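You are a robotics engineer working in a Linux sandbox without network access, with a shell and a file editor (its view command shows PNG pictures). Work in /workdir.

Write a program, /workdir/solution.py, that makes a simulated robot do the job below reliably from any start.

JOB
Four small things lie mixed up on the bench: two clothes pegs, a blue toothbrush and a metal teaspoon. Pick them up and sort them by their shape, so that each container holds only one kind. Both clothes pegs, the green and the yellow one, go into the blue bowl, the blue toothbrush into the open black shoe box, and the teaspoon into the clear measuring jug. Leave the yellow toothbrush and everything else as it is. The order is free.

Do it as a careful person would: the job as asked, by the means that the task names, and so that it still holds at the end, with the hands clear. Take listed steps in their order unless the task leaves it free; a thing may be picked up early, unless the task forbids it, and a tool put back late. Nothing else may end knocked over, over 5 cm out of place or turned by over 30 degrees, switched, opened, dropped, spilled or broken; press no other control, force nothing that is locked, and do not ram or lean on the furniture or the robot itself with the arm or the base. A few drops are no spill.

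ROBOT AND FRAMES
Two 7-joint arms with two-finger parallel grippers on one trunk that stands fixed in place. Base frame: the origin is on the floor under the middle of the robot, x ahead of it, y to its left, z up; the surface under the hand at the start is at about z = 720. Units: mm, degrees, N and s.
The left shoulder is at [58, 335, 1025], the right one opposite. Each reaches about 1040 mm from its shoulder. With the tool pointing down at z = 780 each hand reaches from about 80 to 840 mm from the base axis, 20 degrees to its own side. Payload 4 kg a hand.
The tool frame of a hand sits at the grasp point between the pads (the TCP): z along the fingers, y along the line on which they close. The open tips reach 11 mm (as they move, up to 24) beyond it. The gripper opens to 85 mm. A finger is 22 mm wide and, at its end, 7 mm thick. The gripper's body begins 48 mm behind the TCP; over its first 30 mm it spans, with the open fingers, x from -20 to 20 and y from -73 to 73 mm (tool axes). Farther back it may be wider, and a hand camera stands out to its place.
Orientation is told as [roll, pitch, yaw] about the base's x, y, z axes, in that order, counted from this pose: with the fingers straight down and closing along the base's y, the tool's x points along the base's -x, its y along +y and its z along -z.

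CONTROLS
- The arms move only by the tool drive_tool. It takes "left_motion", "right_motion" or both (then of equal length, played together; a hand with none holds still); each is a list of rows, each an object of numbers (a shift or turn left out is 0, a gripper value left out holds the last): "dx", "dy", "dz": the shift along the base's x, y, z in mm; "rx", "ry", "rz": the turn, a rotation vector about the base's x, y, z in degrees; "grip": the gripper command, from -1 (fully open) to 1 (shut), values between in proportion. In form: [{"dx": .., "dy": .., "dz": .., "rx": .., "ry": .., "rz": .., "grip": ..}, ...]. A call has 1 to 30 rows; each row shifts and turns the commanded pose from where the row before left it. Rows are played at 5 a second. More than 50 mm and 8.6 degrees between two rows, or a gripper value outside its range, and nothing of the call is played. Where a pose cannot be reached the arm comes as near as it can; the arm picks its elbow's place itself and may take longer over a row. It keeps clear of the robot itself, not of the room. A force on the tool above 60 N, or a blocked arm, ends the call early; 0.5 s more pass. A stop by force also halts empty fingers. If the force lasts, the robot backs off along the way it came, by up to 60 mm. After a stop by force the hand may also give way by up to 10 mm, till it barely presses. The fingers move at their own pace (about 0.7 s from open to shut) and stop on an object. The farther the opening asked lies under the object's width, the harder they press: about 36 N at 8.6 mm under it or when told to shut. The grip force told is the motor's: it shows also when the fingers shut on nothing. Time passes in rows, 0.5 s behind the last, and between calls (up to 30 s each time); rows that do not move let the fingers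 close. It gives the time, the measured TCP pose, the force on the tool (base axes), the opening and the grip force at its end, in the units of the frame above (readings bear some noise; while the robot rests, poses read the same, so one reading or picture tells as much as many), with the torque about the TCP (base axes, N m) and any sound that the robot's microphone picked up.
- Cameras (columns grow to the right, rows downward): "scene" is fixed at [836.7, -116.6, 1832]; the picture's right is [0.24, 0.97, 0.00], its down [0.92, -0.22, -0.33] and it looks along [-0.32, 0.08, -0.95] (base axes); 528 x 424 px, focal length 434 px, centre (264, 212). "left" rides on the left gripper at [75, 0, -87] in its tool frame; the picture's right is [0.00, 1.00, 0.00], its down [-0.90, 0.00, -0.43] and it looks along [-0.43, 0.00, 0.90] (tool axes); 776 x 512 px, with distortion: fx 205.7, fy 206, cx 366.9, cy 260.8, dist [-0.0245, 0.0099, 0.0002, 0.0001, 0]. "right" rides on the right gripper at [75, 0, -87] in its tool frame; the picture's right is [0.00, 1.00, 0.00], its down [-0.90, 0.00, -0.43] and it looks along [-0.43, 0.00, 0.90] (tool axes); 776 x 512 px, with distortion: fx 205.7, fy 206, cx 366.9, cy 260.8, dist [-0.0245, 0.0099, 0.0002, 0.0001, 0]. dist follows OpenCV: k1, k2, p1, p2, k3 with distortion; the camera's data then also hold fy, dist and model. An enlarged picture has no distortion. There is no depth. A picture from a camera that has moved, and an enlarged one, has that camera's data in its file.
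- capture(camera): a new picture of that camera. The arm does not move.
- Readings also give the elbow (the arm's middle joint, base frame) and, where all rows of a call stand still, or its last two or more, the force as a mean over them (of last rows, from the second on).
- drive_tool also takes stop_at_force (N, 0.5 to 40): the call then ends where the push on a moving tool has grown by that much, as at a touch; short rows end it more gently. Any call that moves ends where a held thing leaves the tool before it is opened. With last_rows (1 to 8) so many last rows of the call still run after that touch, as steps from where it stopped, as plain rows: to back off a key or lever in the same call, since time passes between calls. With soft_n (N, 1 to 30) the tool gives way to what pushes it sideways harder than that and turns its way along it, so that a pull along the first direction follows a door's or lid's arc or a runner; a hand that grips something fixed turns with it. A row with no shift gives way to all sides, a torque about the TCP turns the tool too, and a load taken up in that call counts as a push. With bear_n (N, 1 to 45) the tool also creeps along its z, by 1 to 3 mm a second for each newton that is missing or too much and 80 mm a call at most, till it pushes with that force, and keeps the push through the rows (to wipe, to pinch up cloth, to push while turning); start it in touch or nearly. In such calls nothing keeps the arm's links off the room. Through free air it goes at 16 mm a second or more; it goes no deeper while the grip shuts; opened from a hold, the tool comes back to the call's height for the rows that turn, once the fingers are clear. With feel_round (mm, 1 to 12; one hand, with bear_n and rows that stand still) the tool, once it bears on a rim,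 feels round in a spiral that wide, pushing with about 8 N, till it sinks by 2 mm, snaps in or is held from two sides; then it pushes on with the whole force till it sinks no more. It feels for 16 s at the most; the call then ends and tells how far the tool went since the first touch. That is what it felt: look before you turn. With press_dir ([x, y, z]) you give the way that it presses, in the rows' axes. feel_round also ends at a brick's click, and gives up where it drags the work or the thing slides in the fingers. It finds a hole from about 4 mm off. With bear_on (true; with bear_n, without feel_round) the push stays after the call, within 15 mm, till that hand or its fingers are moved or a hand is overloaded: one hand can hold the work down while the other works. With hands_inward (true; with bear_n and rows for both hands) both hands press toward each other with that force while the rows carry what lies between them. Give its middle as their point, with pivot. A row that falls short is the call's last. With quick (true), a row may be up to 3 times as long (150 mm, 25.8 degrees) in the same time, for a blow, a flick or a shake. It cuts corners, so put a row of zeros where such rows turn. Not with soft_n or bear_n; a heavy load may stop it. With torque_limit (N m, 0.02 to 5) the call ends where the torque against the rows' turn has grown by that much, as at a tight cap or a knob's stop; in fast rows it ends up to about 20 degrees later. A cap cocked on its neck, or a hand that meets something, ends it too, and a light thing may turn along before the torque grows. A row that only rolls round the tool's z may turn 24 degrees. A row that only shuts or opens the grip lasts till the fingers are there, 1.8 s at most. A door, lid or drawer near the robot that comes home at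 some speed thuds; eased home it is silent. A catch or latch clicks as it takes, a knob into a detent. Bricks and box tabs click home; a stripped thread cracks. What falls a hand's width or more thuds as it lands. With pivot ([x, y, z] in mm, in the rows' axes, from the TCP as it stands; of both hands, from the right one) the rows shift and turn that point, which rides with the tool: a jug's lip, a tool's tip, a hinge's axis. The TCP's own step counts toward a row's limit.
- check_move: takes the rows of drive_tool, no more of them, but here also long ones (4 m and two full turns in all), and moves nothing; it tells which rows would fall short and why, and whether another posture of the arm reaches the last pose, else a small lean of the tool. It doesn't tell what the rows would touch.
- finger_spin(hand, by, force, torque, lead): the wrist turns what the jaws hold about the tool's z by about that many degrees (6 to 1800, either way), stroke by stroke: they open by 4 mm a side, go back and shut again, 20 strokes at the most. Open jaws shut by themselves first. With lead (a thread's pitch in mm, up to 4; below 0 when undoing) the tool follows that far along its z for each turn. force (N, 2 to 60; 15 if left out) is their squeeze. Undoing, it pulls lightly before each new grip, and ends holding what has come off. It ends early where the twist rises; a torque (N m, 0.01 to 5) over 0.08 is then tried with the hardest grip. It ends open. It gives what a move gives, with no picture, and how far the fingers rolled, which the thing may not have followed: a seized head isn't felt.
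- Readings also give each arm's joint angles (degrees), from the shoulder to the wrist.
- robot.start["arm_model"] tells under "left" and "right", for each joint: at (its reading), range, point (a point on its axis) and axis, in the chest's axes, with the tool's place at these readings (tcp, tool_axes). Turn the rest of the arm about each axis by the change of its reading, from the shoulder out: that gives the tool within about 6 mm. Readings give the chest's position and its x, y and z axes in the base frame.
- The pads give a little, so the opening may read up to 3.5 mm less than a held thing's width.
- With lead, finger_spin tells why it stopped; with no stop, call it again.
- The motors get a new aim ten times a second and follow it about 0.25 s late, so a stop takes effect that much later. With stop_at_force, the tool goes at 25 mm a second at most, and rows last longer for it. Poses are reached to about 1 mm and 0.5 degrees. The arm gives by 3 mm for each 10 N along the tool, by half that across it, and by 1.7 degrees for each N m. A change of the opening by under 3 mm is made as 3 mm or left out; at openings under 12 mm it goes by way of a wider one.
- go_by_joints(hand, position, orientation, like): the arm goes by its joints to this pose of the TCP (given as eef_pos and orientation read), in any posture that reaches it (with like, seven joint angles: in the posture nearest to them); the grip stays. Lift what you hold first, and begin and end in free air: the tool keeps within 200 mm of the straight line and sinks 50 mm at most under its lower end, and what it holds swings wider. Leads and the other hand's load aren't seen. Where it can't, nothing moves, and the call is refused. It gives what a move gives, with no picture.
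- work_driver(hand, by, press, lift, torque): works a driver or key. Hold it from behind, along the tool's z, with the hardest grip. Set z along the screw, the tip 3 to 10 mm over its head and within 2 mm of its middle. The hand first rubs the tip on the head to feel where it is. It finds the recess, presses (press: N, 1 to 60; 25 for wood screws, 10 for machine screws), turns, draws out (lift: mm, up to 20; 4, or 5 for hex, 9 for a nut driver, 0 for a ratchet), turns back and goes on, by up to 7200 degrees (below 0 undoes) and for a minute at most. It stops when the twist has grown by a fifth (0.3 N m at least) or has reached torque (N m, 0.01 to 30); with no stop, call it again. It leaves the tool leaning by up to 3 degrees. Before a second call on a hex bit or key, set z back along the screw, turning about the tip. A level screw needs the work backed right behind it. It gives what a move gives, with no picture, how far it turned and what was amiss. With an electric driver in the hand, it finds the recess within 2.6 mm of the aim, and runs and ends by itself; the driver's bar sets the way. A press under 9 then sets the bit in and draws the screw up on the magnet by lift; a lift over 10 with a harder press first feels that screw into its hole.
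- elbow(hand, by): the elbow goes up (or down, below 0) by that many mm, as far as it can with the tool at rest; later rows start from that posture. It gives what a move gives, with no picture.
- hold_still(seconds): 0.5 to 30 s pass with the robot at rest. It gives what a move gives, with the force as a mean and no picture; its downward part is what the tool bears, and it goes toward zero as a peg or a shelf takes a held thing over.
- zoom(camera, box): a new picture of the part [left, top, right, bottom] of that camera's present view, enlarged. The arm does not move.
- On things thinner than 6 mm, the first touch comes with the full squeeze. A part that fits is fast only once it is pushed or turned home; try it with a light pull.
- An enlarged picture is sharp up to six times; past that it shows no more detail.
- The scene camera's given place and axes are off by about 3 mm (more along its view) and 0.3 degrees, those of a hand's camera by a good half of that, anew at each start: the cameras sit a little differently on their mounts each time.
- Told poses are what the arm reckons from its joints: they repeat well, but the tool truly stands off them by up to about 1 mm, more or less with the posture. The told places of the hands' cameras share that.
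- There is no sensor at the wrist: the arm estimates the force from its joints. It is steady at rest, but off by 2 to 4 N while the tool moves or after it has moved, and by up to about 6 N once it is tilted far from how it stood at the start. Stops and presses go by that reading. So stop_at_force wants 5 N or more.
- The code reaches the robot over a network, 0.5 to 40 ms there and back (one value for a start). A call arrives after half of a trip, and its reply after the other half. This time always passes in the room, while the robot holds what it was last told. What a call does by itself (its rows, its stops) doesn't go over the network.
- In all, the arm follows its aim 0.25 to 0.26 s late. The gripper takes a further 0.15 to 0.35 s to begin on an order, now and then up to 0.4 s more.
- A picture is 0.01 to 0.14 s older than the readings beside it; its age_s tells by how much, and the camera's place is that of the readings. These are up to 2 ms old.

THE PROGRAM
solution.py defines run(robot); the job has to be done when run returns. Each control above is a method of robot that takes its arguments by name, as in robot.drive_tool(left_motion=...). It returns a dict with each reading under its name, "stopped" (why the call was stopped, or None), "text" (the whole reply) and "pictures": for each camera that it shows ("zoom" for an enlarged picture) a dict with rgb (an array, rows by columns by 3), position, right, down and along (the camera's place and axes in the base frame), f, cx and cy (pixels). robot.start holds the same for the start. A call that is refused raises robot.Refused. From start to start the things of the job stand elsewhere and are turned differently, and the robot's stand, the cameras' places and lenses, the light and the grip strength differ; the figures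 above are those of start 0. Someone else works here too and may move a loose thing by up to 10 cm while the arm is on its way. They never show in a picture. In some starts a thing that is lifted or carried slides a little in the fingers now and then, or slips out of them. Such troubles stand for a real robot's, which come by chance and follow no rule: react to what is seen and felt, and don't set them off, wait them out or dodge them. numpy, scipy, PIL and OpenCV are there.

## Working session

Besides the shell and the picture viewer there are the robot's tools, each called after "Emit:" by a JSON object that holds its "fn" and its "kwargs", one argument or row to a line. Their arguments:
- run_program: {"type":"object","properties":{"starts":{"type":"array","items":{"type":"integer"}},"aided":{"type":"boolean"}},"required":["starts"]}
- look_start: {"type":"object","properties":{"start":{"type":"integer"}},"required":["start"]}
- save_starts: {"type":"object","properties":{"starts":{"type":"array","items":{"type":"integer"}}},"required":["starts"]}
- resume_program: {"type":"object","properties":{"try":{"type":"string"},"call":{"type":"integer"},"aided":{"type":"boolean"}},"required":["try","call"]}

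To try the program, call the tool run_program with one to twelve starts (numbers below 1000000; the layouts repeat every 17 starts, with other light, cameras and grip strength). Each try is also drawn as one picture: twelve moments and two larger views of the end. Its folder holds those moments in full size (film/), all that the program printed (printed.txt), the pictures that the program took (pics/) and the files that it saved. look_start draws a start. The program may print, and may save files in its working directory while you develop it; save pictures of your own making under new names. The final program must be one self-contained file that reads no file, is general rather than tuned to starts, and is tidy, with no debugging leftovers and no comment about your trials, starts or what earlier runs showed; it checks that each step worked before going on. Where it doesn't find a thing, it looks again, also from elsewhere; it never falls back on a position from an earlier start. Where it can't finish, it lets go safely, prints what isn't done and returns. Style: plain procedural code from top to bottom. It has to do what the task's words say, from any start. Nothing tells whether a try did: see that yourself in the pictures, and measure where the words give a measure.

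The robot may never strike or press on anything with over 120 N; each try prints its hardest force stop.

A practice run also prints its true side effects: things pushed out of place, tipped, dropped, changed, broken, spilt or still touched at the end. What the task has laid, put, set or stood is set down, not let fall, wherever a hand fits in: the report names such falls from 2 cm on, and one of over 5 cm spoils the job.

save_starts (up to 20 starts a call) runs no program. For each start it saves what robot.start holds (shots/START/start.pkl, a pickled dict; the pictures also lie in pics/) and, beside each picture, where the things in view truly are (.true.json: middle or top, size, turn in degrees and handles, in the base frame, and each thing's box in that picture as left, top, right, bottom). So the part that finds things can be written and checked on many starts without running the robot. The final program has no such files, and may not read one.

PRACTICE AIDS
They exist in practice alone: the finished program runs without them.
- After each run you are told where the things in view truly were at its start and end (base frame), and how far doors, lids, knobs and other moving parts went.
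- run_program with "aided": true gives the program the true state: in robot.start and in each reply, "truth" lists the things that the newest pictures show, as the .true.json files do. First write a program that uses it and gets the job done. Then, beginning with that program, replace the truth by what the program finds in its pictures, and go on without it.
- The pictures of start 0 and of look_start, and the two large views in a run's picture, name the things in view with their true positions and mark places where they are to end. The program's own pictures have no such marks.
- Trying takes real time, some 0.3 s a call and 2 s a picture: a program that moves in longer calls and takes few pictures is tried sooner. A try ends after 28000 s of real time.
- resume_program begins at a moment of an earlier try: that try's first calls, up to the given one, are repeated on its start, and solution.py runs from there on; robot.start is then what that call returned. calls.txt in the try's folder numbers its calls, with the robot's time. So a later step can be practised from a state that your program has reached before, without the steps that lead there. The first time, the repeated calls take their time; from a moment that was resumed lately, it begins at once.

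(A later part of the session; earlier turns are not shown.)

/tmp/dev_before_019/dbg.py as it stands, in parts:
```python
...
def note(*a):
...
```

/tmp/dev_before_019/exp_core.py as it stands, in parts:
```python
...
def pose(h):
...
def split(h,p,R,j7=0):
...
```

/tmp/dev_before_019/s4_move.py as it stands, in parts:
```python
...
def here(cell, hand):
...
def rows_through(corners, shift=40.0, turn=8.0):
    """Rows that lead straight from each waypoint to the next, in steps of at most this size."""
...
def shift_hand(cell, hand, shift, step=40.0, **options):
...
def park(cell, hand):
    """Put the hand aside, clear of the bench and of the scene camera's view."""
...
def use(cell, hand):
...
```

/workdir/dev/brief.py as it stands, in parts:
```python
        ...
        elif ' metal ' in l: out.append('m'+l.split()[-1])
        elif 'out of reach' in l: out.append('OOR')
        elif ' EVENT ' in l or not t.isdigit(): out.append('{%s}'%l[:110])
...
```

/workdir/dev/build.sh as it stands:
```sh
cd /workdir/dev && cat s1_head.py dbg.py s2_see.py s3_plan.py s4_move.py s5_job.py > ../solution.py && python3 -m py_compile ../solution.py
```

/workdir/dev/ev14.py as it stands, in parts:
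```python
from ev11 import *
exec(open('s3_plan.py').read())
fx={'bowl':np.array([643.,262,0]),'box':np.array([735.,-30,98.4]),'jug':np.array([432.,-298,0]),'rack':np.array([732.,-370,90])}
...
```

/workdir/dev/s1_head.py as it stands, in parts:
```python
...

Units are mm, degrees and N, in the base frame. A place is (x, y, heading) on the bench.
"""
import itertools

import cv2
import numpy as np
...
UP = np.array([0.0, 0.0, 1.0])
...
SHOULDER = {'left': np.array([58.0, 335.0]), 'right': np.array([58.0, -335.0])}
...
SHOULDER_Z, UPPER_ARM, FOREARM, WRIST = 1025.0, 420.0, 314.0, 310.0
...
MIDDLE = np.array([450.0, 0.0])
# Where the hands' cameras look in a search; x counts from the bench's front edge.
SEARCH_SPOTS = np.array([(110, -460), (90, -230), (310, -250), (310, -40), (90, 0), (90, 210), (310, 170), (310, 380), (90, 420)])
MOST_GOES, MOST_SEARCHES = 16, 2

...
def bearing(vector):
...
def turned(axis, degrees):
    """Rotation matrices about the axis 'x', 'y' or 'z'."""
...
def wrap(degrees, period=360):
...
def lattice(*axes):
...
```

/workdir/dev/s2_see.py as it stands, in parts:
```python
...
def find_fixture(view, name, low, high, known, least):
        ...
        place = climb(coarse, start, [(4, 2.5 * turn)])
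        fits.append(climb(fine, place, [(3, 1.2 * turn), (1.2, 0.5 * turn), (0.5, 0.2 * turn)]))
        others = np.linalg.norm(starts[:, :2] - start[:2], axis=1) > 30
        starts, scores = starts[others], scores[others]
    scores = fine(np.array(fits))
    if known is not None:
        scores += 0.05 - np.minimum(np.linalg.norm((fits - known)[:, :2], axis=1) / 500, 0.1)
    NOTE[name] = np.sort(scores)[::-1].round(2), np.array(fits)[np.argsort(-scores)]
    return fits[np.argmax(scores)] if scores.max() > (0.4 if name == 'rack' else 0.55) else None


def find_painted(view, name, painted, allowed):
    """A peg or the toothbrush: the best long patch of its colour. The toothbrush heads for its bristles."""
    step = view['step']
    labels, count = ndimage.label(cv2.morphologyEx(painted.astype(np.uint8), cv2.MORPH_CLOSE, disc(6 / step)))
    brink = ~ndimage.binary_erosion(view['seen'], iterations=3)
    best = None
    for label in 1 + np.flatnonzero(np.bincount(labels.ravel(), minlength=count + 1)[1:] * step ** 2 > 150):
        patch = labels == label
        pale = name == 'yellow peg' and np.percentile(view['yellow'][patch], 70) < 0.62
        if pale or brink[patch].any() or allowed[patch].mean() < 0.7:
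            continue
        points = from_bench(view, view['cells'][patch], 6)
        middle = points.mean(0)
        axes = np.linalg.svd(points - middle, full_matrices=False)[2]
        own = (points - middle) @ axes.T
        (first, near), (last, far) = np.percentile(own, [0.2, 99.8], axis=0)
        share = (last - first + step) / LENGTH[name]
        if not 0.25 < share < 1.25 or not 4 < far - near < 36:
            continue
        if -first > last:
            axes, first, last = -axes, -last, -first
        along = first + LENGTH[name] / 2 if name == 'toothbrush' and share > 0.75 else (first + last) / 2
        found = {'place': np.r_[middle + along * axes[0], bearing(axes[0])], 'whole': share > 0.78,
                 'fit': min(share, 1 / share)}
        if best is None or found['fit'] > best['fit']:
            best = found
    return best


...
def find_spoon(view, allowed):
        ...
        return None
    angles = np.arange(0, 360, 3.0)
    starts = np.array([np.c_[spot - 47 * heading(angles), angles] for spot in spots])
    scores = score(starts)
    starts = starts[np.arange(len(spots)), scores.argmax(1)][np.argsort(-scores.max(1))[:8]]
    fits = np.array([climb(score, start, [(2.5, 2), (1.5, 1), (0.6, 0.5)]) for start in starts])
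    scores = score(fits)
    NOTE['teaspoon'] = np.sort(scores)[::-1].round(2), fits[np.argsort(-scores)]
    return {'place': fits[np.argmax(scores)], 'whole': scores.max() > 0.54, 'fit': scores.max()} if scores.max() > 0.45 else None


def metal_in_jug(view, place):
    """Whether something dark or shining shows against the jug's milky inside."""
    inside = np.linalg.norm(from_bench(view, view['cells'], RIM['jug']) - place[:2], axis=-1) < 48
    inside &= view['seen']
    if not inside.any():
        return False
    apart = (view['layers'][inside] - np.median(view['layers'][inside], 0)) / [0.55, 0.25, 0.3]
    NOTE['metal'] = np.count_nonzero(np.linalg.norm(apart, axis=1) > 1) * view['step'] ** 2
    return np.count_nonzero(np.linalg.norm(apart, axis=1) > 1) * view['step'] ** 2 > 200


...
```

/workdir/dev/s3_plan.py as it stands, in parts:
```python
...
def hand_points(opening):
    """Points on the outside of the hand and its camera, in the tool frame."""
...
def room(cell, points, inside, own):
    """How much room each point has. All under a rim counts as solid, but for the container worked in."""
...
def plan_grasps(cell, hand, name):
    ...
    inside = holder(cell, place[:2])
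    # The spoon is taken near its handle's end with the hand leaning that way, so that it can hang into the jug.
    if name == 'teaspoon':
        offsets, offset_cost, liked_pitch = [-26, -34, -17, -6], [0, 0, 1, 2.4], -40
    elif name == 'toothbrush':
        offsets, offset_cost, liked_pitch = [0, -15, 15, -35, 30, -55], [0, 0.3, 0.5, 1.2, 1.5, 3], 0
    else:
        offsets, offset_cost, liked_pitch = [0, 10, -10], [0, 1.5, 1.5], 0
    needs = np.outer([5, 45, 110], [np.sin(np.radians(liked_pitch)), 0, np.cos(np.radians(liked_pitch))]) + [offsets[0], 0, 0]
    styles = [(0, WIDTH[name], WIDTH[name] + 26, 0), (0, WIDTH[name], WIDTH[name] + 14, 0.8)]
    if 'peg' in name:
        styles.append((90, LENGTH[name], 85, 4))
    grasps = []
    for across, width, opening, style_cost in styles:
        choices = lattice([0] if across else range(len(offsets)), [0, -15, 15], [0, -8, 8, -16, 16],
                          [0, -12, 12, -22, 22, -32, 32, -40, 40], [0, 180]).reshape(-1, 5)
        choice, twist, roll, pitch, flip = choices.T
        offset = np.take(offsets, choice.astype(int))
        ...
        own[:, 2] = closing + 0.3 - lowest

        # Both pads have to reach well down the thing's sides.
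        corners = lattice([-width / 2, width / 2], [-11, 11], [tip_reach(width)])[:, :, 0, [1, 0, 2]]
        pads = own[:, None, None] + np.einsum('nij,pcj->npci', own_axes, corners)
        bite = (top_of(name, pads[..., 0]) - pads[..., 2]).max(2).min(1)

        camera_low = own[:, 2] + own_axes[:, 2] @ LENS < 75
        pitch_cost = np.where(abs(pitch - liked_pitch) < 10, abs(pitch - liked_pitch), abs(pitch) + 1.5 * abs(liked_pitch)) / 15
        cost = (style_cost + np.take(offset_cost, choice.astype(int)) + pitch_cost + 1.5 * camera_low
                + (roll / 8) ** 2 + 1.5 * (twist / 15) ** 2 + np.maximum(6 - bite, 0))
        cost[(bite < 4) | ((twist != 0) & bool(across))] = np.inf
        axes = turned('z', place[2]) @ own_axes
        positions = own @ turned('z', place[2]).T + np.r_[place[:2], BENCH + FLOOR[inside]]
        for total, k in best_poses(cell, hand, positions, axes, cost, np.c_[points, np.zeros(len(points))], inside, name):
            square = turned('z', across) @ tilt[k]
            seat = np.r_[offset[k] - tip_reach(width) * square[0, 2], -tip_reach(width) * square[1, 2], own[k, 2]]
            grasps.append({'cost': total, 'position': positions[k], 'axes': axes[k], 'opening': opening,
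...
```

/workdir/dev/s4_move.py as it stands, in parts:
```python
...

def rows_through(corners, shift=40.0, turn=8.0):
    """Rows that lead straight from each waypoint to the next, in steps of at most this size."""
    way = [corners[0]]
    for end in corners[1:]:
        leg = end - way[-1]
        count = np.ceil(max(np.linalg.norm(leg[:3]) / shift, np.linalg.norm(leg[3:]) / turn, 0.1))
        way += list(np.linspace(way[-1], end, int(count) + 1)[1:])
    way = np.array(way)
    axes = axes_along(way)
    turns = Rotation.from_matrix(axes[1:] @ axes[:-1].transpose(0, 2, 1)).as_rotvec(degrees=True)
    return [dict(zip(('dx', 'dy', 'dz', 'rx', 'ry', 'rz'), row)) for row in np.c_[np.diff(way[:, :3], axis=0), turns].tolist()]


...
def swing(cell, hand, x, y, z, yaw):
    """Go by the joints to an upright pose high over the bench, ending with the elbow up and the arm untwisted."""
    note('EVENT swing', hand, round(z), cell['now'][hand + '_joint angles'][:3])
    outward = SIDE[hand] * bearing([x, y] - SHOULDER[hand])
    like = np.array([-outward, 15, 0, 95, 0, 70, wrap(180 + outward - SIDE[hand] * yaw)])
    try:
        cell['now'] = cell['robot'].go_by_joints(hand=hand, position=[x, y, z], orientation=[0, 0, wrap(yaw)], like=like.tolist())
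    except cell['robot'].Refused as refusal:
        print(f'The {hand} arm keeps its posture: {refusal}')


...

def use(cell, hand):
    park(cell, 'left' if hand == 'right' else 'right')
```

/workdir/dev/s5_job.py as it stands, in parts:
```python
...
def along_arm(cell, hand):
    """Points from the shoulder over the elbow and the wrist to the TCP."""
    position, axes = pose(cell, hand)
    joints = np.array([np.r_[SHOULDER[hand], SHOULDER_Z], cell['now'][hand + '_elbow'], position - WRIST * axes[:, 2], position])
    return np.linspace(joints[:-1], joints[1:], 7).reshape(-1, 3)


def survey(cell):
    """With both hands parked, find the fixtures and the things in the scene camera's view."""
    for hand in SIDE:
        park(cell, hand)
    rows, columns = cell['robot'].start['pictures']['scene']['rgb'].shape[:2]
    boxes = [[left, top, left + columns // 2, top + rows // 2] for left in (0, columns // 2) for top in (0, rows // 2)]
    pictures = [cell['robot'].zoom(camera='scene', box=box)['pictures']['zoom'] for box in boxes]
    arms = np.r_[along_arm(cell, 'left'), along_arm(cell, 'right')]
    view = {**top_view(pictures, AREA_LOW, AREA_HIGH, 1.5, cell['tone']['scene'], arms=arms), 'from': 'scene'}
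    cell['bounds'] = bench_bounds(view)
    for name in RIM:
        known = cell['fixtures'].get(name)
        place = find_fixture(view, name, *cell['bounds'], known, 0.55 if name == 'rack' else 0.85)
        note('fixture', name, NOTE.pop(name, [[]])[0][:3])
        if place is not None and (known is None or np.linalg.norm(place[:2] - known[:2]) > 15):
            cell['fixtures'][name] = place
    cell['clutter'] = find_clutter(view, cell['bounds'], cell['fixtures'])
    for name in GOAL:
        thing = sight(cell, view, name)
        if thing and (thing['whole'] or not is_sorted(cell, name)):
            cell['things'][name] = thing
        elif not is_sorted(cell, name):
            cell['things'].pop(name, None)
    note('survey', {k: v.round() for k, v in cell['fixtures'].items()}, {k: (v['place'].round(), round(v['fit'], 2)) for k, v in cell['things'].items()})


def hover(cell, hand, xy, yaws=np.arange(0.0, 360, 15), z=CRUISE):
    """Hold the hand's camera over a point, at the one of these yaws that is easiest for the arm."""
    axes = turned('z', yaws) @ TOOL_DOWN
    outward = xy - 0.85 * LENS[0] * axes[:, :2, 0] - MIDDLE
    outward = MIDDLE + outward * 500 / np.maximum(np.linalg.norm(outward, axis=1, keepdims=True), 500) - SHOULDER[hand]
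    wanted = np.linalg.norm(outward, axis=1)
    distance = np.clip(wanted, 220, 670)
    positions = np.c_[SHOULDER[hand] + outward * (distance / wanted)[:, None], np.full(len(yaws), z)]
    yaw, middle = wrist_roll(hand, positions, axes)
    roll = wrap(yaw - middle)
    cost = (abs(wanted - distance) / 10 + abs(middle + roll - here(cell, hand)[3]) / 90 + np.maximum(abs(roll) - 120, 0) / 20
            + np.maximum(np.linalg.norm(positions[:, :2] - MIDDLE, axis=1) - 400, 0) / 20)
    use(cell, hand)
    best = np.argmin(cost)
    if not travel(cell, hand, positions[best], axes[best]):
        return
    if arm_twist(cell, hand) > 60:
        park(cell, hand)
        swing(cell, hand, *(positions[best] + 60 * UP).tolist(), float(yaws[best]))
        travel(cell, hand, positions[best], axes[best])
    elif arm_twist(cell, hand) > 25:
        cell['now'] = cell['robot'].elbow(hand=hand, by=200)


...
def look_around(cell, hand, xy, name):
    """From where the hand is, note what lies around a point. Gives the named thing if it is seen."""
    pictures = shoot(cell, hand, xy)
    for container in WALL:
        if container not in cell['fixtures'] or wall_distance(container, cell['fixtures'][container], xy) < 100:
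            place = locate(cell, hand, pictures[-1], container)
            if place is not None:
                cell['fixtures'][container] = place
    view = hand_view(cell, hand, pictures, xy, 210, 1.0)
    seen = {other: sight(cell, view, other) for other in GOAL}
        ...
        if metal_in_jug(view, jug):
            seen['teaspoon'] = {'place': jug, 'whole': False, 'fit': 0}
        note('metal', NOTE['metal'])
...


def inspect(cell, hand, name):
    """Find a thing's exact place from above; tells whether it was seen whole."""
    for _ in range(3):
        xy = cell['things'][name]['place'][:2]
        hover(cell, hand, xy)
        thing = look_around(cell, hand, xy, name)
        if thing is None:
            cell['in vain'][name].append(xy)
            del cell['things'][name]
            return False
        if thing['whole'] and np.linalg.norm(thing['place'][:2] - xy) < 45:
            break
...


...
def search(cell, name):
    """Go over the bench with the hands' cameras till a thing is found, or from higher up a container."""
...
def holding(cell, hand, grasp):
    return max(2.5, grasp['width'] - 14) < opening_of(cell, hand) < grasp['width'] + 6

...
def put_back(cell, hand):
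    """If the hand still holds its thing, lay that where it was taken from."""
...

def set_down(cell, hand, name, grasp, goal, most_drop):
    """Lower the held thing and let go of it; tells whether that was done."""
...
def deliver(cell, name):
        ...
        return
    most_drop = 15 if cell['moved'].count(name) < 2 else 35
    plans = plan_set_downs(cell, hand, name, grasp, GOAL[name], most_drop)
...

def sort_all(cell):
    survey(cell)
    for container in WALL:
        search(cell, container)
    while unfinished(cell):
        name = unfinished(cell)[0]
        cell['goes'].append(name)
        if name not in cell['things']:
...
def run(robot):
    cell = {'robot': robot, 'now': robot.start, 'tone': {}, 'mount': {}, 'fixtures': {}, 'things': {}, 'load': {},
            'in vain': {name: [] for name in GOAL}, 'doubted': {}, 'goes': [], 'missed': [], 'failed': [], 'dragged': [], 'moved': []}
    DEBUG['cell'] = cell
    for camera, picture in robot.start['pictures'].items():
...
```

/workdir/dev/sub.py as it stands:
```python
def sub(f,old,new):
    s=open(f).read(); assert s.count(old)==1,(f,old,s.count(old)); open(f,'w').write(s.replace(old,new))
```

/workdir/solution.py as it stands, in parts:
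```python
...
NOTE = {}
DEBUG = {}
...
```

```bash
cd /workdir; python3 dev/brief.py 024
```

```text
start1002 L16 S 23:greL(0.0) {37 EVENT doubt [0. 0.]} 45:greL(0.0) w13.6 >bowl(0.4) 83:yelL(0.0) w13.6 >bowl(6.2) 147:tooR(0.5) w11.2 >box(0.0) {173 EVENT container moved or thing lost [51. 4. 0.] 11.2} >box(1.0) {176 EVENT container moved or thing lost [-51. -1. 0.] 11.2} >box(0.0) 196:teaR(0.0) w8.0 >jug(6.3) m1552.0 S
start1004 L1 S 25:greL(6.3) w13.2 >bowl(1.5) 67:yelL(7.4) w72.0 >None(0.6) 114:yelL(0.8) w13.6 >bowl(6.5) 181:tooR(0.0) w12.0 >box(0.0) OOR 225:teaR(2.0) w8.4 >jug(9.8) {264 EVENT swing right 1130 [-79.3, 47.9, -130.1]} {270 EVENT swing right 990 [-22.4, -7.4, 0.2]} m1227.0 S
start1010 L7 S 23:greL(0.0) w13.5 >bowl(1.9) 69:yelL(0.0) w13.5 >bowl(6.5) 137:tooR(0.0) {154 EVENT doubt [0. 0.]} 161:tooR(0.0) w12.0 [180  stopped in row 5 (right hand): the held thing left the tool; the comm] S 192:tooR(0.0) w12.0 [212  stopped in row 11 (right hand): the held thing left the tool; the com] S 228:teaR(0.0) w8.3 >jug(6.3) m582.0 S
start1030 L10 S 28:greL(0.0) {43 EVENT doubt [0. 0.]} 51:greL(0.8) w13.7 >bowl(1.3) 88:yelL(0.0) w13.7 >bowl(6.4) 150:tooR(0.0) w12.0 >box(0.0) 194:teaR(0.0) w8.1 >jug(6.7) m1213.0 S
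start1034 L14 S 22:greL(0.0) w13.7 >bowl(0.4) 63:yelL(1.5) w13.7 >bowl(4.0) {116 EVENT swing right 990 [-64.6, -8.3, -34.1]} 132:tooR(0.0) w12.1 >box(0.0) 176:teaR(0.0) w7.9 >jug(7.9) m520.0 S
start1042 L5 S 25:greL(6.3) w13.7 >bowl(2.2) 67:yelL(0.0) w13.7 >bowl(6.5) S 138:tooR(0.0) w12.5 [162  stopped in row 5 (right hand): the held thing left the tool; the comm] S 177:tooR(0.0) w12.5 >box(1.0) 217:teaR(2.9) w6.8 >None(0.5) [243  stopped in row 11 (right hand): the held thing left the tool; the com] S 260:teaR(0.0) w8.0 >jug(6.3) m1413.0 S
start1047 L10 S 25:greL(0.0) w13.6 >bowl(0.5) 70:yelL(0.0) w13.6 >bowl(6.5) 128:tooR(0.0) w12.0 >box(0.0) 172:teaR(0.0) w8.0 >jug(6.7) m1164.0 S
start1051 L14 S 23:greL(0.0) w13.6 >bowl(0.4) 65:yelL(1.5) w13.6 >bowl(3.8) {128 EVENT swing right 990 [98.8, -50.0, 44.6]} 140:tooR(0.0) w12.0 >box(0.0) 184:teaR(0.0) {198 EVENT doubt [0.25 0. ]} 209:teaR(4.0) w2.8 >jug(8.0) m296.0 S
start1055 L1 S 25:greL(6.7) w11.6 >bowl(1.8) {48 EVENT container moved or thing lost [-12. 74. 0.] 11.6} >bowl(2.2) 68:yelL(6.1) w72.1 >None(0.4) 116:yelL(0.8) w13.6 >bowl(6.3) 177:tooR(0.0) w12.2 >box(0.0) {203 EVENT container moved or thing lost [17. -1. 0.] 12.2} >box(0.0) OOR 224:teaR(1.5) w7.5 >None(0.4) 260:teaR(0.0) w8.2 >jug(6.3) {285 EVENT container moved or thing lost [16. 12. 0.] 8.2} >jug(6.3) m1545.0 {307 EVENT swing right 1130 [103.6, 13.0, 143.2]} S {The right arm keeps its posture: it found no way there; nothing moved}
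```

```bash
cd /workdir; grep -v "refit b" runs/024_start1010/log.txt | sed -n '/^192/,/^228/p' | grep -v "as was asked" | cut -c1-330; python3 - <<'E'
import cv2
im=cv2.imread('/workdir/runs/024_start1010/film.png'); cv2.imwrite('/workdir/dev/a.png',im[600:])
E
```

```text
192 right travel [ 465. -267. 930. -60. 0. 0.] off [ 1.4 0.6 -0.3] J [15.4, 21.2, 9.0, 103.5, -3.8, 55.8, 115.0] w 23.9
192 around [ 433. -212.] {toothbrush: (([ 430.9, -211.6, 53.4]), 0.86)}
192 grasp toothbrush right 0.0 (0, 40.0, 0, 0.0, 0.0, 0.0, 180.0, 9.7, 47)
198 right travel [ 431. -212. 930. -127. 0. 0.] off [-0. 0.6 0.1] J [35.2, 19.0, 22.7, 108.0, -8.6, 54.5, 44.9] w 40.0
205 still [1. 0.] True
207 touch [ 0.1 0.5 -2.2] 1.8
209 shut [-0.7 0.7 -0.4] 12.0 [1.1, -0.2, 1.4]
209 direct (1.0, (0.0, 0.0, 0.0, -12.0, 0.0, 26))
212 right stopped: stopped in row 11 (right hand): the held thing left the tool; the commanded pose is now the measured one [608.0, -107.2, 932.6] [2.1, -1.1, -1.2]
212 lost or stuck 0.0
218 right travel [ 300. -430. 1130. -65. 0. 0.] off [0.6 0.7 0.1] J [16.8, -10.0, 31.9, 98.6, 5.2, 90.0, 129.5] w 23.9
218 fixture bowl [0.93 0.9 0.28]
218 fixture box [0.87 0.42 0.4 ]
218 fixture jug [0.93 0.68 0.42]
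218 fixture rack [0.67 0.51 0.46]
218 survey {bowl: ([561., 402., 0.]), box: ([723., -42., 0.]), jug: ([ 478., -408., 0.]), rack: ([ 740., -384., 90.])} {teaspoon: (([450., 82., 8.]), 0.8), green peg: (([ 562., 402., -135.]), 1.0), yellow peg: (([557., 416., -84.]), 0.92), toothbrush: (([ 626., -114., 43.]), 0.8)}
218 hands teaspoon {left: 10.264054701806721, right: 2.1285940195349604}
228 right travel [482. 26. 930. -60. 0. 0.] off [-0.1 -1.7 1. ] J [43.6, 38.1, 6.6, 73.5, -4.2, 68.8, 83.1] w 23.9
```

View /workdir/dev/a.png

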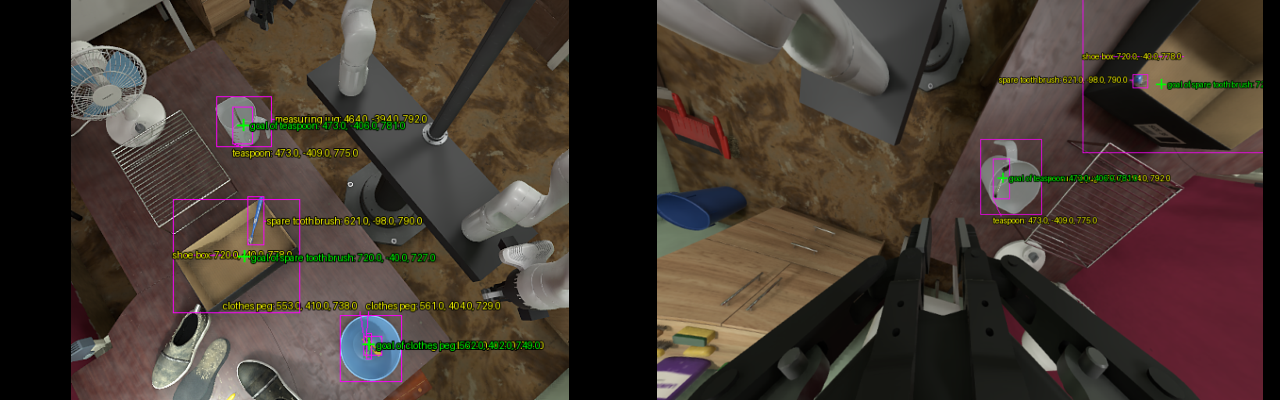

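```bash
cd /workdir; python3 - <<'E'
import glob,re,numpy as np
for f in sorted(glob.glob('runs/0*/log.txt')):
    L=open(f).read().split('\n'); name=None
    for i,l in enumerate(L):
        m=re.search(r'^(\d+) grasp (green peg|yellow peg|toothbrush|teaspoon)',l)
        if m: name=m[2]
        if ' shut ' in l: ts=int(l.split()[0])
        if 'left the tool' in l or 'EVENT dropped' in l:
            p=np.array(re.search(r'\[([^\]]*)\]',l)[1].replace(',',' ').split(),float); row=re.search(r'row (\d+)',l)
            q=None
            for n in L[i+1:i+14]:
                m=re.search(name+r': \(+\[([^\]]*)\]',n)
                if m and ('survey' in n or 'around' in n): q=np.array(m[1].replace(',',' ').split(),float); break
            print(f[5:8],f.split('start')[1].split('/')[0],name[:5],'r%s'%row[1] if row else 'forced','z%d'%p[2],'d=%s'%('?' if q is None else '%d'%np.linalg.norm(q[:2]-p[:2])),end=' | ')
E
```

```text
011 55 yello r9 z930 d=56 | 011 55 teasp r11 z821 d=9 | 011 58 tooth r5 z893 d=10 | 015 61 tooth r13 z929 d=45 | 015 61 teasp r3 z852 d=39 | 015 61 teasp r4 z862 d=38 | 015 61 teasp r10 z974 d=71 | 016 55 teasp r4 z870 d=30 | 018 102 green forced z929 d=97 | 018 102 yello forced z930 d=35 | 018 102 tooth forced z933 d=62 | 018 102 teasp forced z998 d=54 | 018 104 green forced z858 d=28 | 018 104 yello forced z930 d=51 | 018 104 tooth forced z930 d=10 | 018 104 teasp forced z997 d=30 | 018 109 green forced z930 d=59 | 018 109 yello forced z929 d=157 | 018 109 yello forced z930 d=66 | 018 109 tooth r5 z932 d=53 | 018 109 tooth forced z932 d=53 | 018 109 teasp r5 z898 d=6 | 018 109 teasp forced z899 d=6 | 018 109 teasp forced z974 d=107 | 018 110 green forced z929 d=17 | 018 110 yello forced z931 d=29 | 018 110 yello forced z930 d=67 | 018 110 tooth forced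 z930 d=26 | 018 110 tooth forced z922 d=30 | 018 110 teasp forced z890 d=34 | 018 110 teasp forced z991 d=38 | 018 115 green forced z929 d=? | 018 115 yello forced z900 d=28 | 018 115 yello forced z930 d=46 | 018 115 tooth forced z930 d=486 | 018 115 teasp r7 z974 d=60 | 018 115 teasp forced z860 d=20 | 018 116 green forced z929 d=14 | 018 116 yello forced z929 d=179 | 018 116 yello forced z931 d=43 | 018 116 tooth forced z929 d=11 | 018 116 tooth forced z930 d=40 | 018 116 teasp forced z980 d=? | 024 1010 tooth r5 z924 d=19 | 024 1010 tooth r11 z932 d=19 | 024 1042 tooth r5 z905 d=17 | 024 1042 teasp r11 z832 d=6 | 
```

```bash
cd /workdir; grep -h -B3 "EVENT container" runs/024_start1002/log.txt runs/024_start1055/log.txt | grep refit | cut -c1-120; grep -h "refit jug\|survey" runs/024_start1055/log.txt | cut -c1-130; python3 - <<'E'
import glob,re,numpy as np
R={}
for f in sorted(glob.glob('/workdir/runs/02[234]*/log.txt')):
    for b in open(f):
        m=re.match(r'\d+ refit (\w+) \[([^\]]*)\] (\[[^\]]*\]) \[([^\]]*)\]',b)
        if m: R.setdefault(m[1],[]).append((float(m[4].split()[0]),np.linalg.norm(np.array(m[3][1:-1].split(),float)[:2]-np.array(m[2].split(),float))))
for k,v in R.items():
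    v=np.array(v); print(k,len(v),'low:',' '.join('%.2f/%d'%tuple(x) for x in v[np.argsort(v[:,0])][:22]))
E
```

```text
173 refit box [669.2 -45.2] [719.8 -41.6 0.4] [0.59 0.5 ]
176 refit box [719.8 -41.6] [669. -42.6 0.2] [0.76 0.48]
48 refit bowl [576.1 300.9] [564.1 375.4 0. ] [0.78 0.19]
203 refit box [663.8 -39.6] [680.6 -40.8 -0.1] [0.68 0.62]
285 refit jug [ 403. -341.5] [ 418.5 -329.3 0. ] [0.69 0.38]
6 survey {bowl: ([570., 291., 0.]), box: ([660., -50., -0.]), jug: ([ 403., -342., 0.]), rack: ([ 676., -392., 90.])} {green peg: 
285 refit jug [ 403. -341.5] [ 418.5 -329.3 0. ] [0.69 0.38]
289 refit jug [ 418.5 -329.3] [ 418.5 -330.3 0. ] [0.81 0.22]
290 refit jug [ 418.5 -330.3] [ 418.5 -330. 0. ] [0.82 0.25]
302 refit jug [ 418.5 -330. ] [ 417.7 -330. 0. ] [0.79 0.47]
307 survey {bowl: ([563., 377., 0.]), box: ([660., -50., -0.]), jug: ([ 403., -342., 0.]), rack: ([ 676., -392., 90.])} {green peg
bowl 135 low: 0.56/3 0.75/2 0.78/75 0.80/1 0.81/1 0.81/0 0.82/2 0.82/124 0.82/0 0.83/0 0.83/125 0.84/1 0.84/6 0.84/0 0.84/1 0.85/0 0.85/1 0.85/2 0.85/0 0.85/0 0.85/0 0.86/4
box 75 low: 0.56/8 0.57/8 0.57/10 0.58/9 0.58/0 0.59/50 0.60/1 0.61/10 0.62/3 0.64/8 0.66/3 0.67/1 0.67/2 0.68/16 0.69/1 0.70/4 0.70/2 0.72/3 0.72/0 0.72/4 0.73/8 0.74/0
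jug 54 low: 0.69/19 0.70/6 0.72/13 0.74/0 0.75/0 0.76/0 0.76/2 0.76/0 0.78/2 0.79/0 0.79/3 0.79/12 0.80/10 0.80/15 0.80/6 0.81/0 0.81/62 0.81/0 0.81/0 0.81/0 0.81/1 0.82/5
```

```bash
cd /workdir/dev; python3 - <<'E'
from sub import sub
J='s5_job.py'
sub('s2_see.py',"(0.4 if name == 'rack' else 0.55)","(0.4 if name == 'rack' else 0.6)")
sub(J,"known[:2]) > 15):","known[:2]) > 25):")
sub(J,"max(2.5, grasp['width'] - 14)","max(1.5, grasp['width'] - 14)")
sub(J,"def set_down(cell, hand, name, grasp, goal, most_drop):",'''def leave_edge(cell, hand, name, grasp):
    """Lift the held thing a little and, as far as there is room, bring it in from the bench's front edge."""
    position, axes = pose(cell, hand)
    points = position + np.r_[hand_points(grasp['width']), grasp['shape']] @ axes.T
    shifts = lattice(np.arange(10, cell['bounds'][0][0] + 150 - position[0], 10), [0], [30]).reshape(-1, 3)
    free = np.cumprod([room(cell, points + shift, None, name).min() > 12 for shift in shifts]) > 0
    if free.any() and shift_hand(cell, hand, 30 * UP):
        shift_hand(cell, hand, [shifts[free][-1, 0], 0, 0], 25)
        note('inward', shifts[free][-1, 0], shifts[-1, 0])


def set_down(cell, hand, name, grasp, goal, most_drop):''')
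sub(J,"    most_drop = 15 if cell['moved']","    leave_edge(cell, hand, name, grasp)\n    most_drop = 15 if cell['moved']")
E
sed -i "s/        elif 'out of reach' in l/        elif ' inward ' in l: out.append('in'+'\/'.join(x[:-2] for x in l.split()[-2:]))\n&/" brief.py
sh build.sh; python3 -c "
import numpy as np
exec(open('s1_head.py').read())
s=lattice(np.arange(10,-20,10),[0],[30]).reshape(-1,3); f=np.cumprod([True for x in s])>0; print(s.shape,f,f.any())"
```

```text
(0, 3) [] False
```

```bash
cd /workdir/dev; python3 - <<'E'
from sub import sub
sub('s1_head.py',"import itertools\n\n","")
sub('s4_move.py',"def rows_through(corners, shift=40.0, turn=8.0):","def rows_through(corners, shift=40.0, turn=7.2):")
sub('s5_job.py',"""    try:
        sort_all(cell)
    except robot.Refused as refusal:
        print('The robot refused a call:', refusal)
        for hand in list(cell['load']):
            put_back(cell, hand)
""","""    for _ in range(3):
        try:
            sort_all(cell)
            break
        except robot.Refused as refusal:
            print('The robot refused a call:', refusal)
            for hand in list(cell['load']):
                put_back(cell, hand)
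""")
E
cat > final.py <<'E'
import re
s=''.join(open('/workdir/dev/'+f).read() for f in ('s1_head.py','s2_see.py','s3_plan.py','s4_move.py','s5_job.py'))
s=re.sub(r",\n +'NOTE': .*\}(\)?)\n",r"}\1\n",s)
s=''.join(l for l in s.splitlines(True) if not re.match(r" +(note\(|NOTE[\[.]|DEBUG\[)",l))
s=re.sub(r"\n{4,}","\n\n\n",s)
assert not re.search('note\(|NOTE|DEBUG',s),re.findall('.*(?:note\(|NOTE|DEBUG).*',s)
compile(s,'solution.py','exec'); open('/workdir/solution.py','w').write(s)
import ast
t=ast.parse(s); names=[n.id for n in ast.walk(t) if isinstance(n,ast.Name) and isinstance(n.ctx,ast.Load)]
for n in t.body:
    for d in ([n.name] if isinstance(n,ast.FunctionDef) else [x.id for g in getattr(n,'targets',[]) for x in ast.walk(g) if isinstance(x,ast.Name)]):
        if d not in names: print('unused',d)
    if isinstance(n,ast.FunctionDef):
        st={x.id for x in ast.walk(n) if isinstance(x,ast.Name) and isinstance(x.ctx,ast.Store)}|{a.arg for a in n.args.args}
        ld={x.id for x in ast.walk(n) if isinstance(x,ast.Name) and isinstance(x.ctx,ast.Load)}
        if st-ld-{'_'}: print('unused in',n.name,st-ld-{'_'})
print(len(s.splitlines()),'lines; long:',[(i+1,len(l)) for i,l in enumerate(s.splitlines()) if len(l)>124])
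E
python3 final.py 2>&1 | grep -v Warning
```

```text
  assert not re.search('note\(|NOTE|DEBUG',s),re.findall('.*(?:note\(|NOTE|DEBUG).*',s)
  assert not re.search('note\(|NOTE|DEBUG',s),re.findall('.*(?:note\(|NOTE|DEBUG).*',s)
unused run
1147 lines; long: [(23, 130), (354, 129), (525, 126), (549, 128), (683, 127), (731, 130), (800, 129), (838, 125), (1133, 134)]
```

```bash
cd /workdir/dev; python3 - <<'E'
from sub import sub
sub('s1_head.py',"(310, -40), (90, 0), (90, 210),","(310, -40), (90, 0),\n                         (90, 210),")
sub('s1_head.py','''Units are mm, degrees and N, in the base frame. A place is (x, y, heading) on the bench.
''','''The scene camera finds the containers and the things, and a hand's camera finds each anew from close by.
Each thing is picked up, lowered into its container and then looked for in it; one that is moved or lost
on the way gets another go.

Units are mm, degrees and N, in the base frame. A place is (x, y, heading) on the bench. The dict called
cell holds the robot, its last reply and all that has been found and tried so far.
''')
sub('s2_see.py',"    return {'place': fits[np.argmax(scores)], 'whole': scores.max() > 0.54, 'fit': scores.max()} if scores.max() > 0.45 else None\n",
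"    return {'place': fits[np.argmax(scores)], 'whole': scores.max() > 0.54} if scores.max() > 0.45 else None\n")
sub('s2_see.py',"    best = None\n    for label","    best, best_fit = None, 0\n    for label")
sub('s2_see.py',"""        found = {'place': np.r_[middle + along * axes[0], bearing(axes[0])], 'whole': share > 0.78,
                 'fit': min(share, 1 / share)}
        if best is None or found['fit'] > best['fit']:
            best = found
""","""        if min(share, 1 / share) > best_fit:
            best_fit = min(share, 1 / share)
            best = {'place': np.r_[middle + along * axes[0], bearing(axes[0])], 'whole': share > 0.78}
""")
s=open('s5_job.py').read().replace(", 'fit': 0}","}").replace("round(v['fit'], 2)","int(v['whole'])"); open('s5_job.py','w').write(s)
sub('s3_plan.py',"    needs = np.outer([5, 45, 110], [np.sin(np.radians(liked_pitch)), 0, np.cos(np.radians(liked_pitch))]) + [offsets[0], 0, 0]\n",
"    needs = np.outer([5, 45, 110], turned('y', liked_pitch) @ UP) + [offsets[0], 0, 0]\n")
sub('s3_plan.py',"        pitch_cost = np.where(abs(pitch - liked_pitch) < 10, abs(pitch - liked_pitch), abs(pitch) + 1.5 * abs(liked_pitch)) / 15\n",
"        astray = abs(pitch - liked_pitch)\n        pitch_cost = np.where(astray < 10, astray, abs(pitch) + 1.5 * abs(liked_pitch)) / 15\n")
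sub('s4_move.py',"    return [dict(zip(('dx', 'dy', 'dz', 'rx', 'ry', 'rz'), row)) for row in np.c_[np.diff(way[:, :3], axis=0), turns].tolist()]\n",
"    steps = np.c_[np.diff(way[:, :3], axis=0), turns]\n    return [dict(zip(('dx', 'dy', 'dz', 'rx', 'ry', 'rz'), step)) for step in steps.tolist()]\n")
sub('s4_move.py',"orientation=[0, 0, wrap(yaw)], like=like.tolist())","orientation=[0, 0, wrap(yaw)],\n                                                 like=like.tolist())")
sub('s5_job.py',"    joints = np.array([np.r_[SHOULDER[hand], SHOULDER_Z], cell['now'][hand + '_elbow'], position - WRIST * axes[:, 2], position])\n",
"    shoulder, wrist = np.r_[SHOULDER[hand], SHOULDER_Z], position - WRIST * axes[:, 2]\n    joints = np.array([shoulder, cell['now'][hand + '_elbow'], wrist, position])\n")
sub('s5_job.py',"    cost = (abs(wanted - distance) / 10 + abs(middle + roll - here(cell, hand)[3]) / 90 + np.maximum(abs(roll) - 120, 0) / 20\n            + np.maximum(np.linalg.norm(positions[:, :2] - MIDDLE, axis=1) - 400, 0) / 20)\n",
"    cost = (abs(wanted - distance) / 10 + abs(middle + roll - here(cell, hand)[3]) / 90\n            + np.maximum(abs(roll) - 120, 0) / 20\n            + np.maximum(np.linalg.norm(positions[:, :2] - MIDDLE, axis=1) - 400, 0) / 20)\n")
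sub('s5_job.py',"'doubted': {}, 'goes': [],","'doubted': {},\n            'goes': [],")
sub('s5_job.py',"    use(cell, hand)\n","    park(cell, 'left' if hand == 'right' else 'right')\n")
sub('s4_move.py',"\n\ndef use(cell, hand):\n    park(cell, 'left' if hand == 'right' else 'right')\n","")
sub('s2_see.py',"""    NOTE['metal'] = np.count_nonzero(np.linalg.norm(apart, axis=1) > 1) * view['step'] ** 2
""","""    NOTE['metal'] = np.count_nonzero(np.linalg.norm(apart, axis=1) > 1) * view['step'] ** 2
""")
E
sed -i "s/re.search('note/re.search(r'note/; s/re.findall('\.\*/re.findall(r'.*/" final.py; grep -n "use(\|'fit'" s*_*.py; python3 final.py; python3 -c "
exec(open('s1_head.py').read()); print(turned('y',-40)@UP, np.sin(np.radians(-40)))"; grep -n "#" ../solution.py | cut -c1-150
```

```text
unused run
1154 lines; long: []
[-0.64278761  0.          0.76604444] -0.6427876096865393
25:# The hands stay around this point, as tall things may stand farther out.
27:# Where the hands' cameras look in a search; x counts from the bench's front edge.
38:# Outer radius of the round containers at some heights over the bench.
85:# ---------------------------------------------------------------- seeing
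407:# ---------------------------------------------------------------- planning
418:    # Each cross-section is an octagon: its z, the corner on the x side, the corner on the y side.
477:    # Clutter is only known roughly, so it is shunned but rules nothing out.
523:    # The spoon is taken near its handle's end with the hand leaning that way, so that it can hang into the jug.
548:        # Both pads have to reach well down the thing's sides.
585:    # A leaning tip sets its lower edge down just behind the thing's crest, or else on it.
631:    # The wrist is best kept over the bench's middle, where nothing tall stands.
639:        # A free spot is well on the bench and leaves room for the best grasp.
651:# ---------------------------------------------------------------- moving
782:# ---------------------------------------------------------------- looking
957:# ---------------------------------------------------------------- the job
1029:    # It may have been moved meanwhile. Where a doubt has once proved idle, the hand goes on.
1038:    # Feel for the surface, and allow for the tips growing longer as they shut.
1067:    # A container may have been moved: it is found anew from above, and again from just over its rim.
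```

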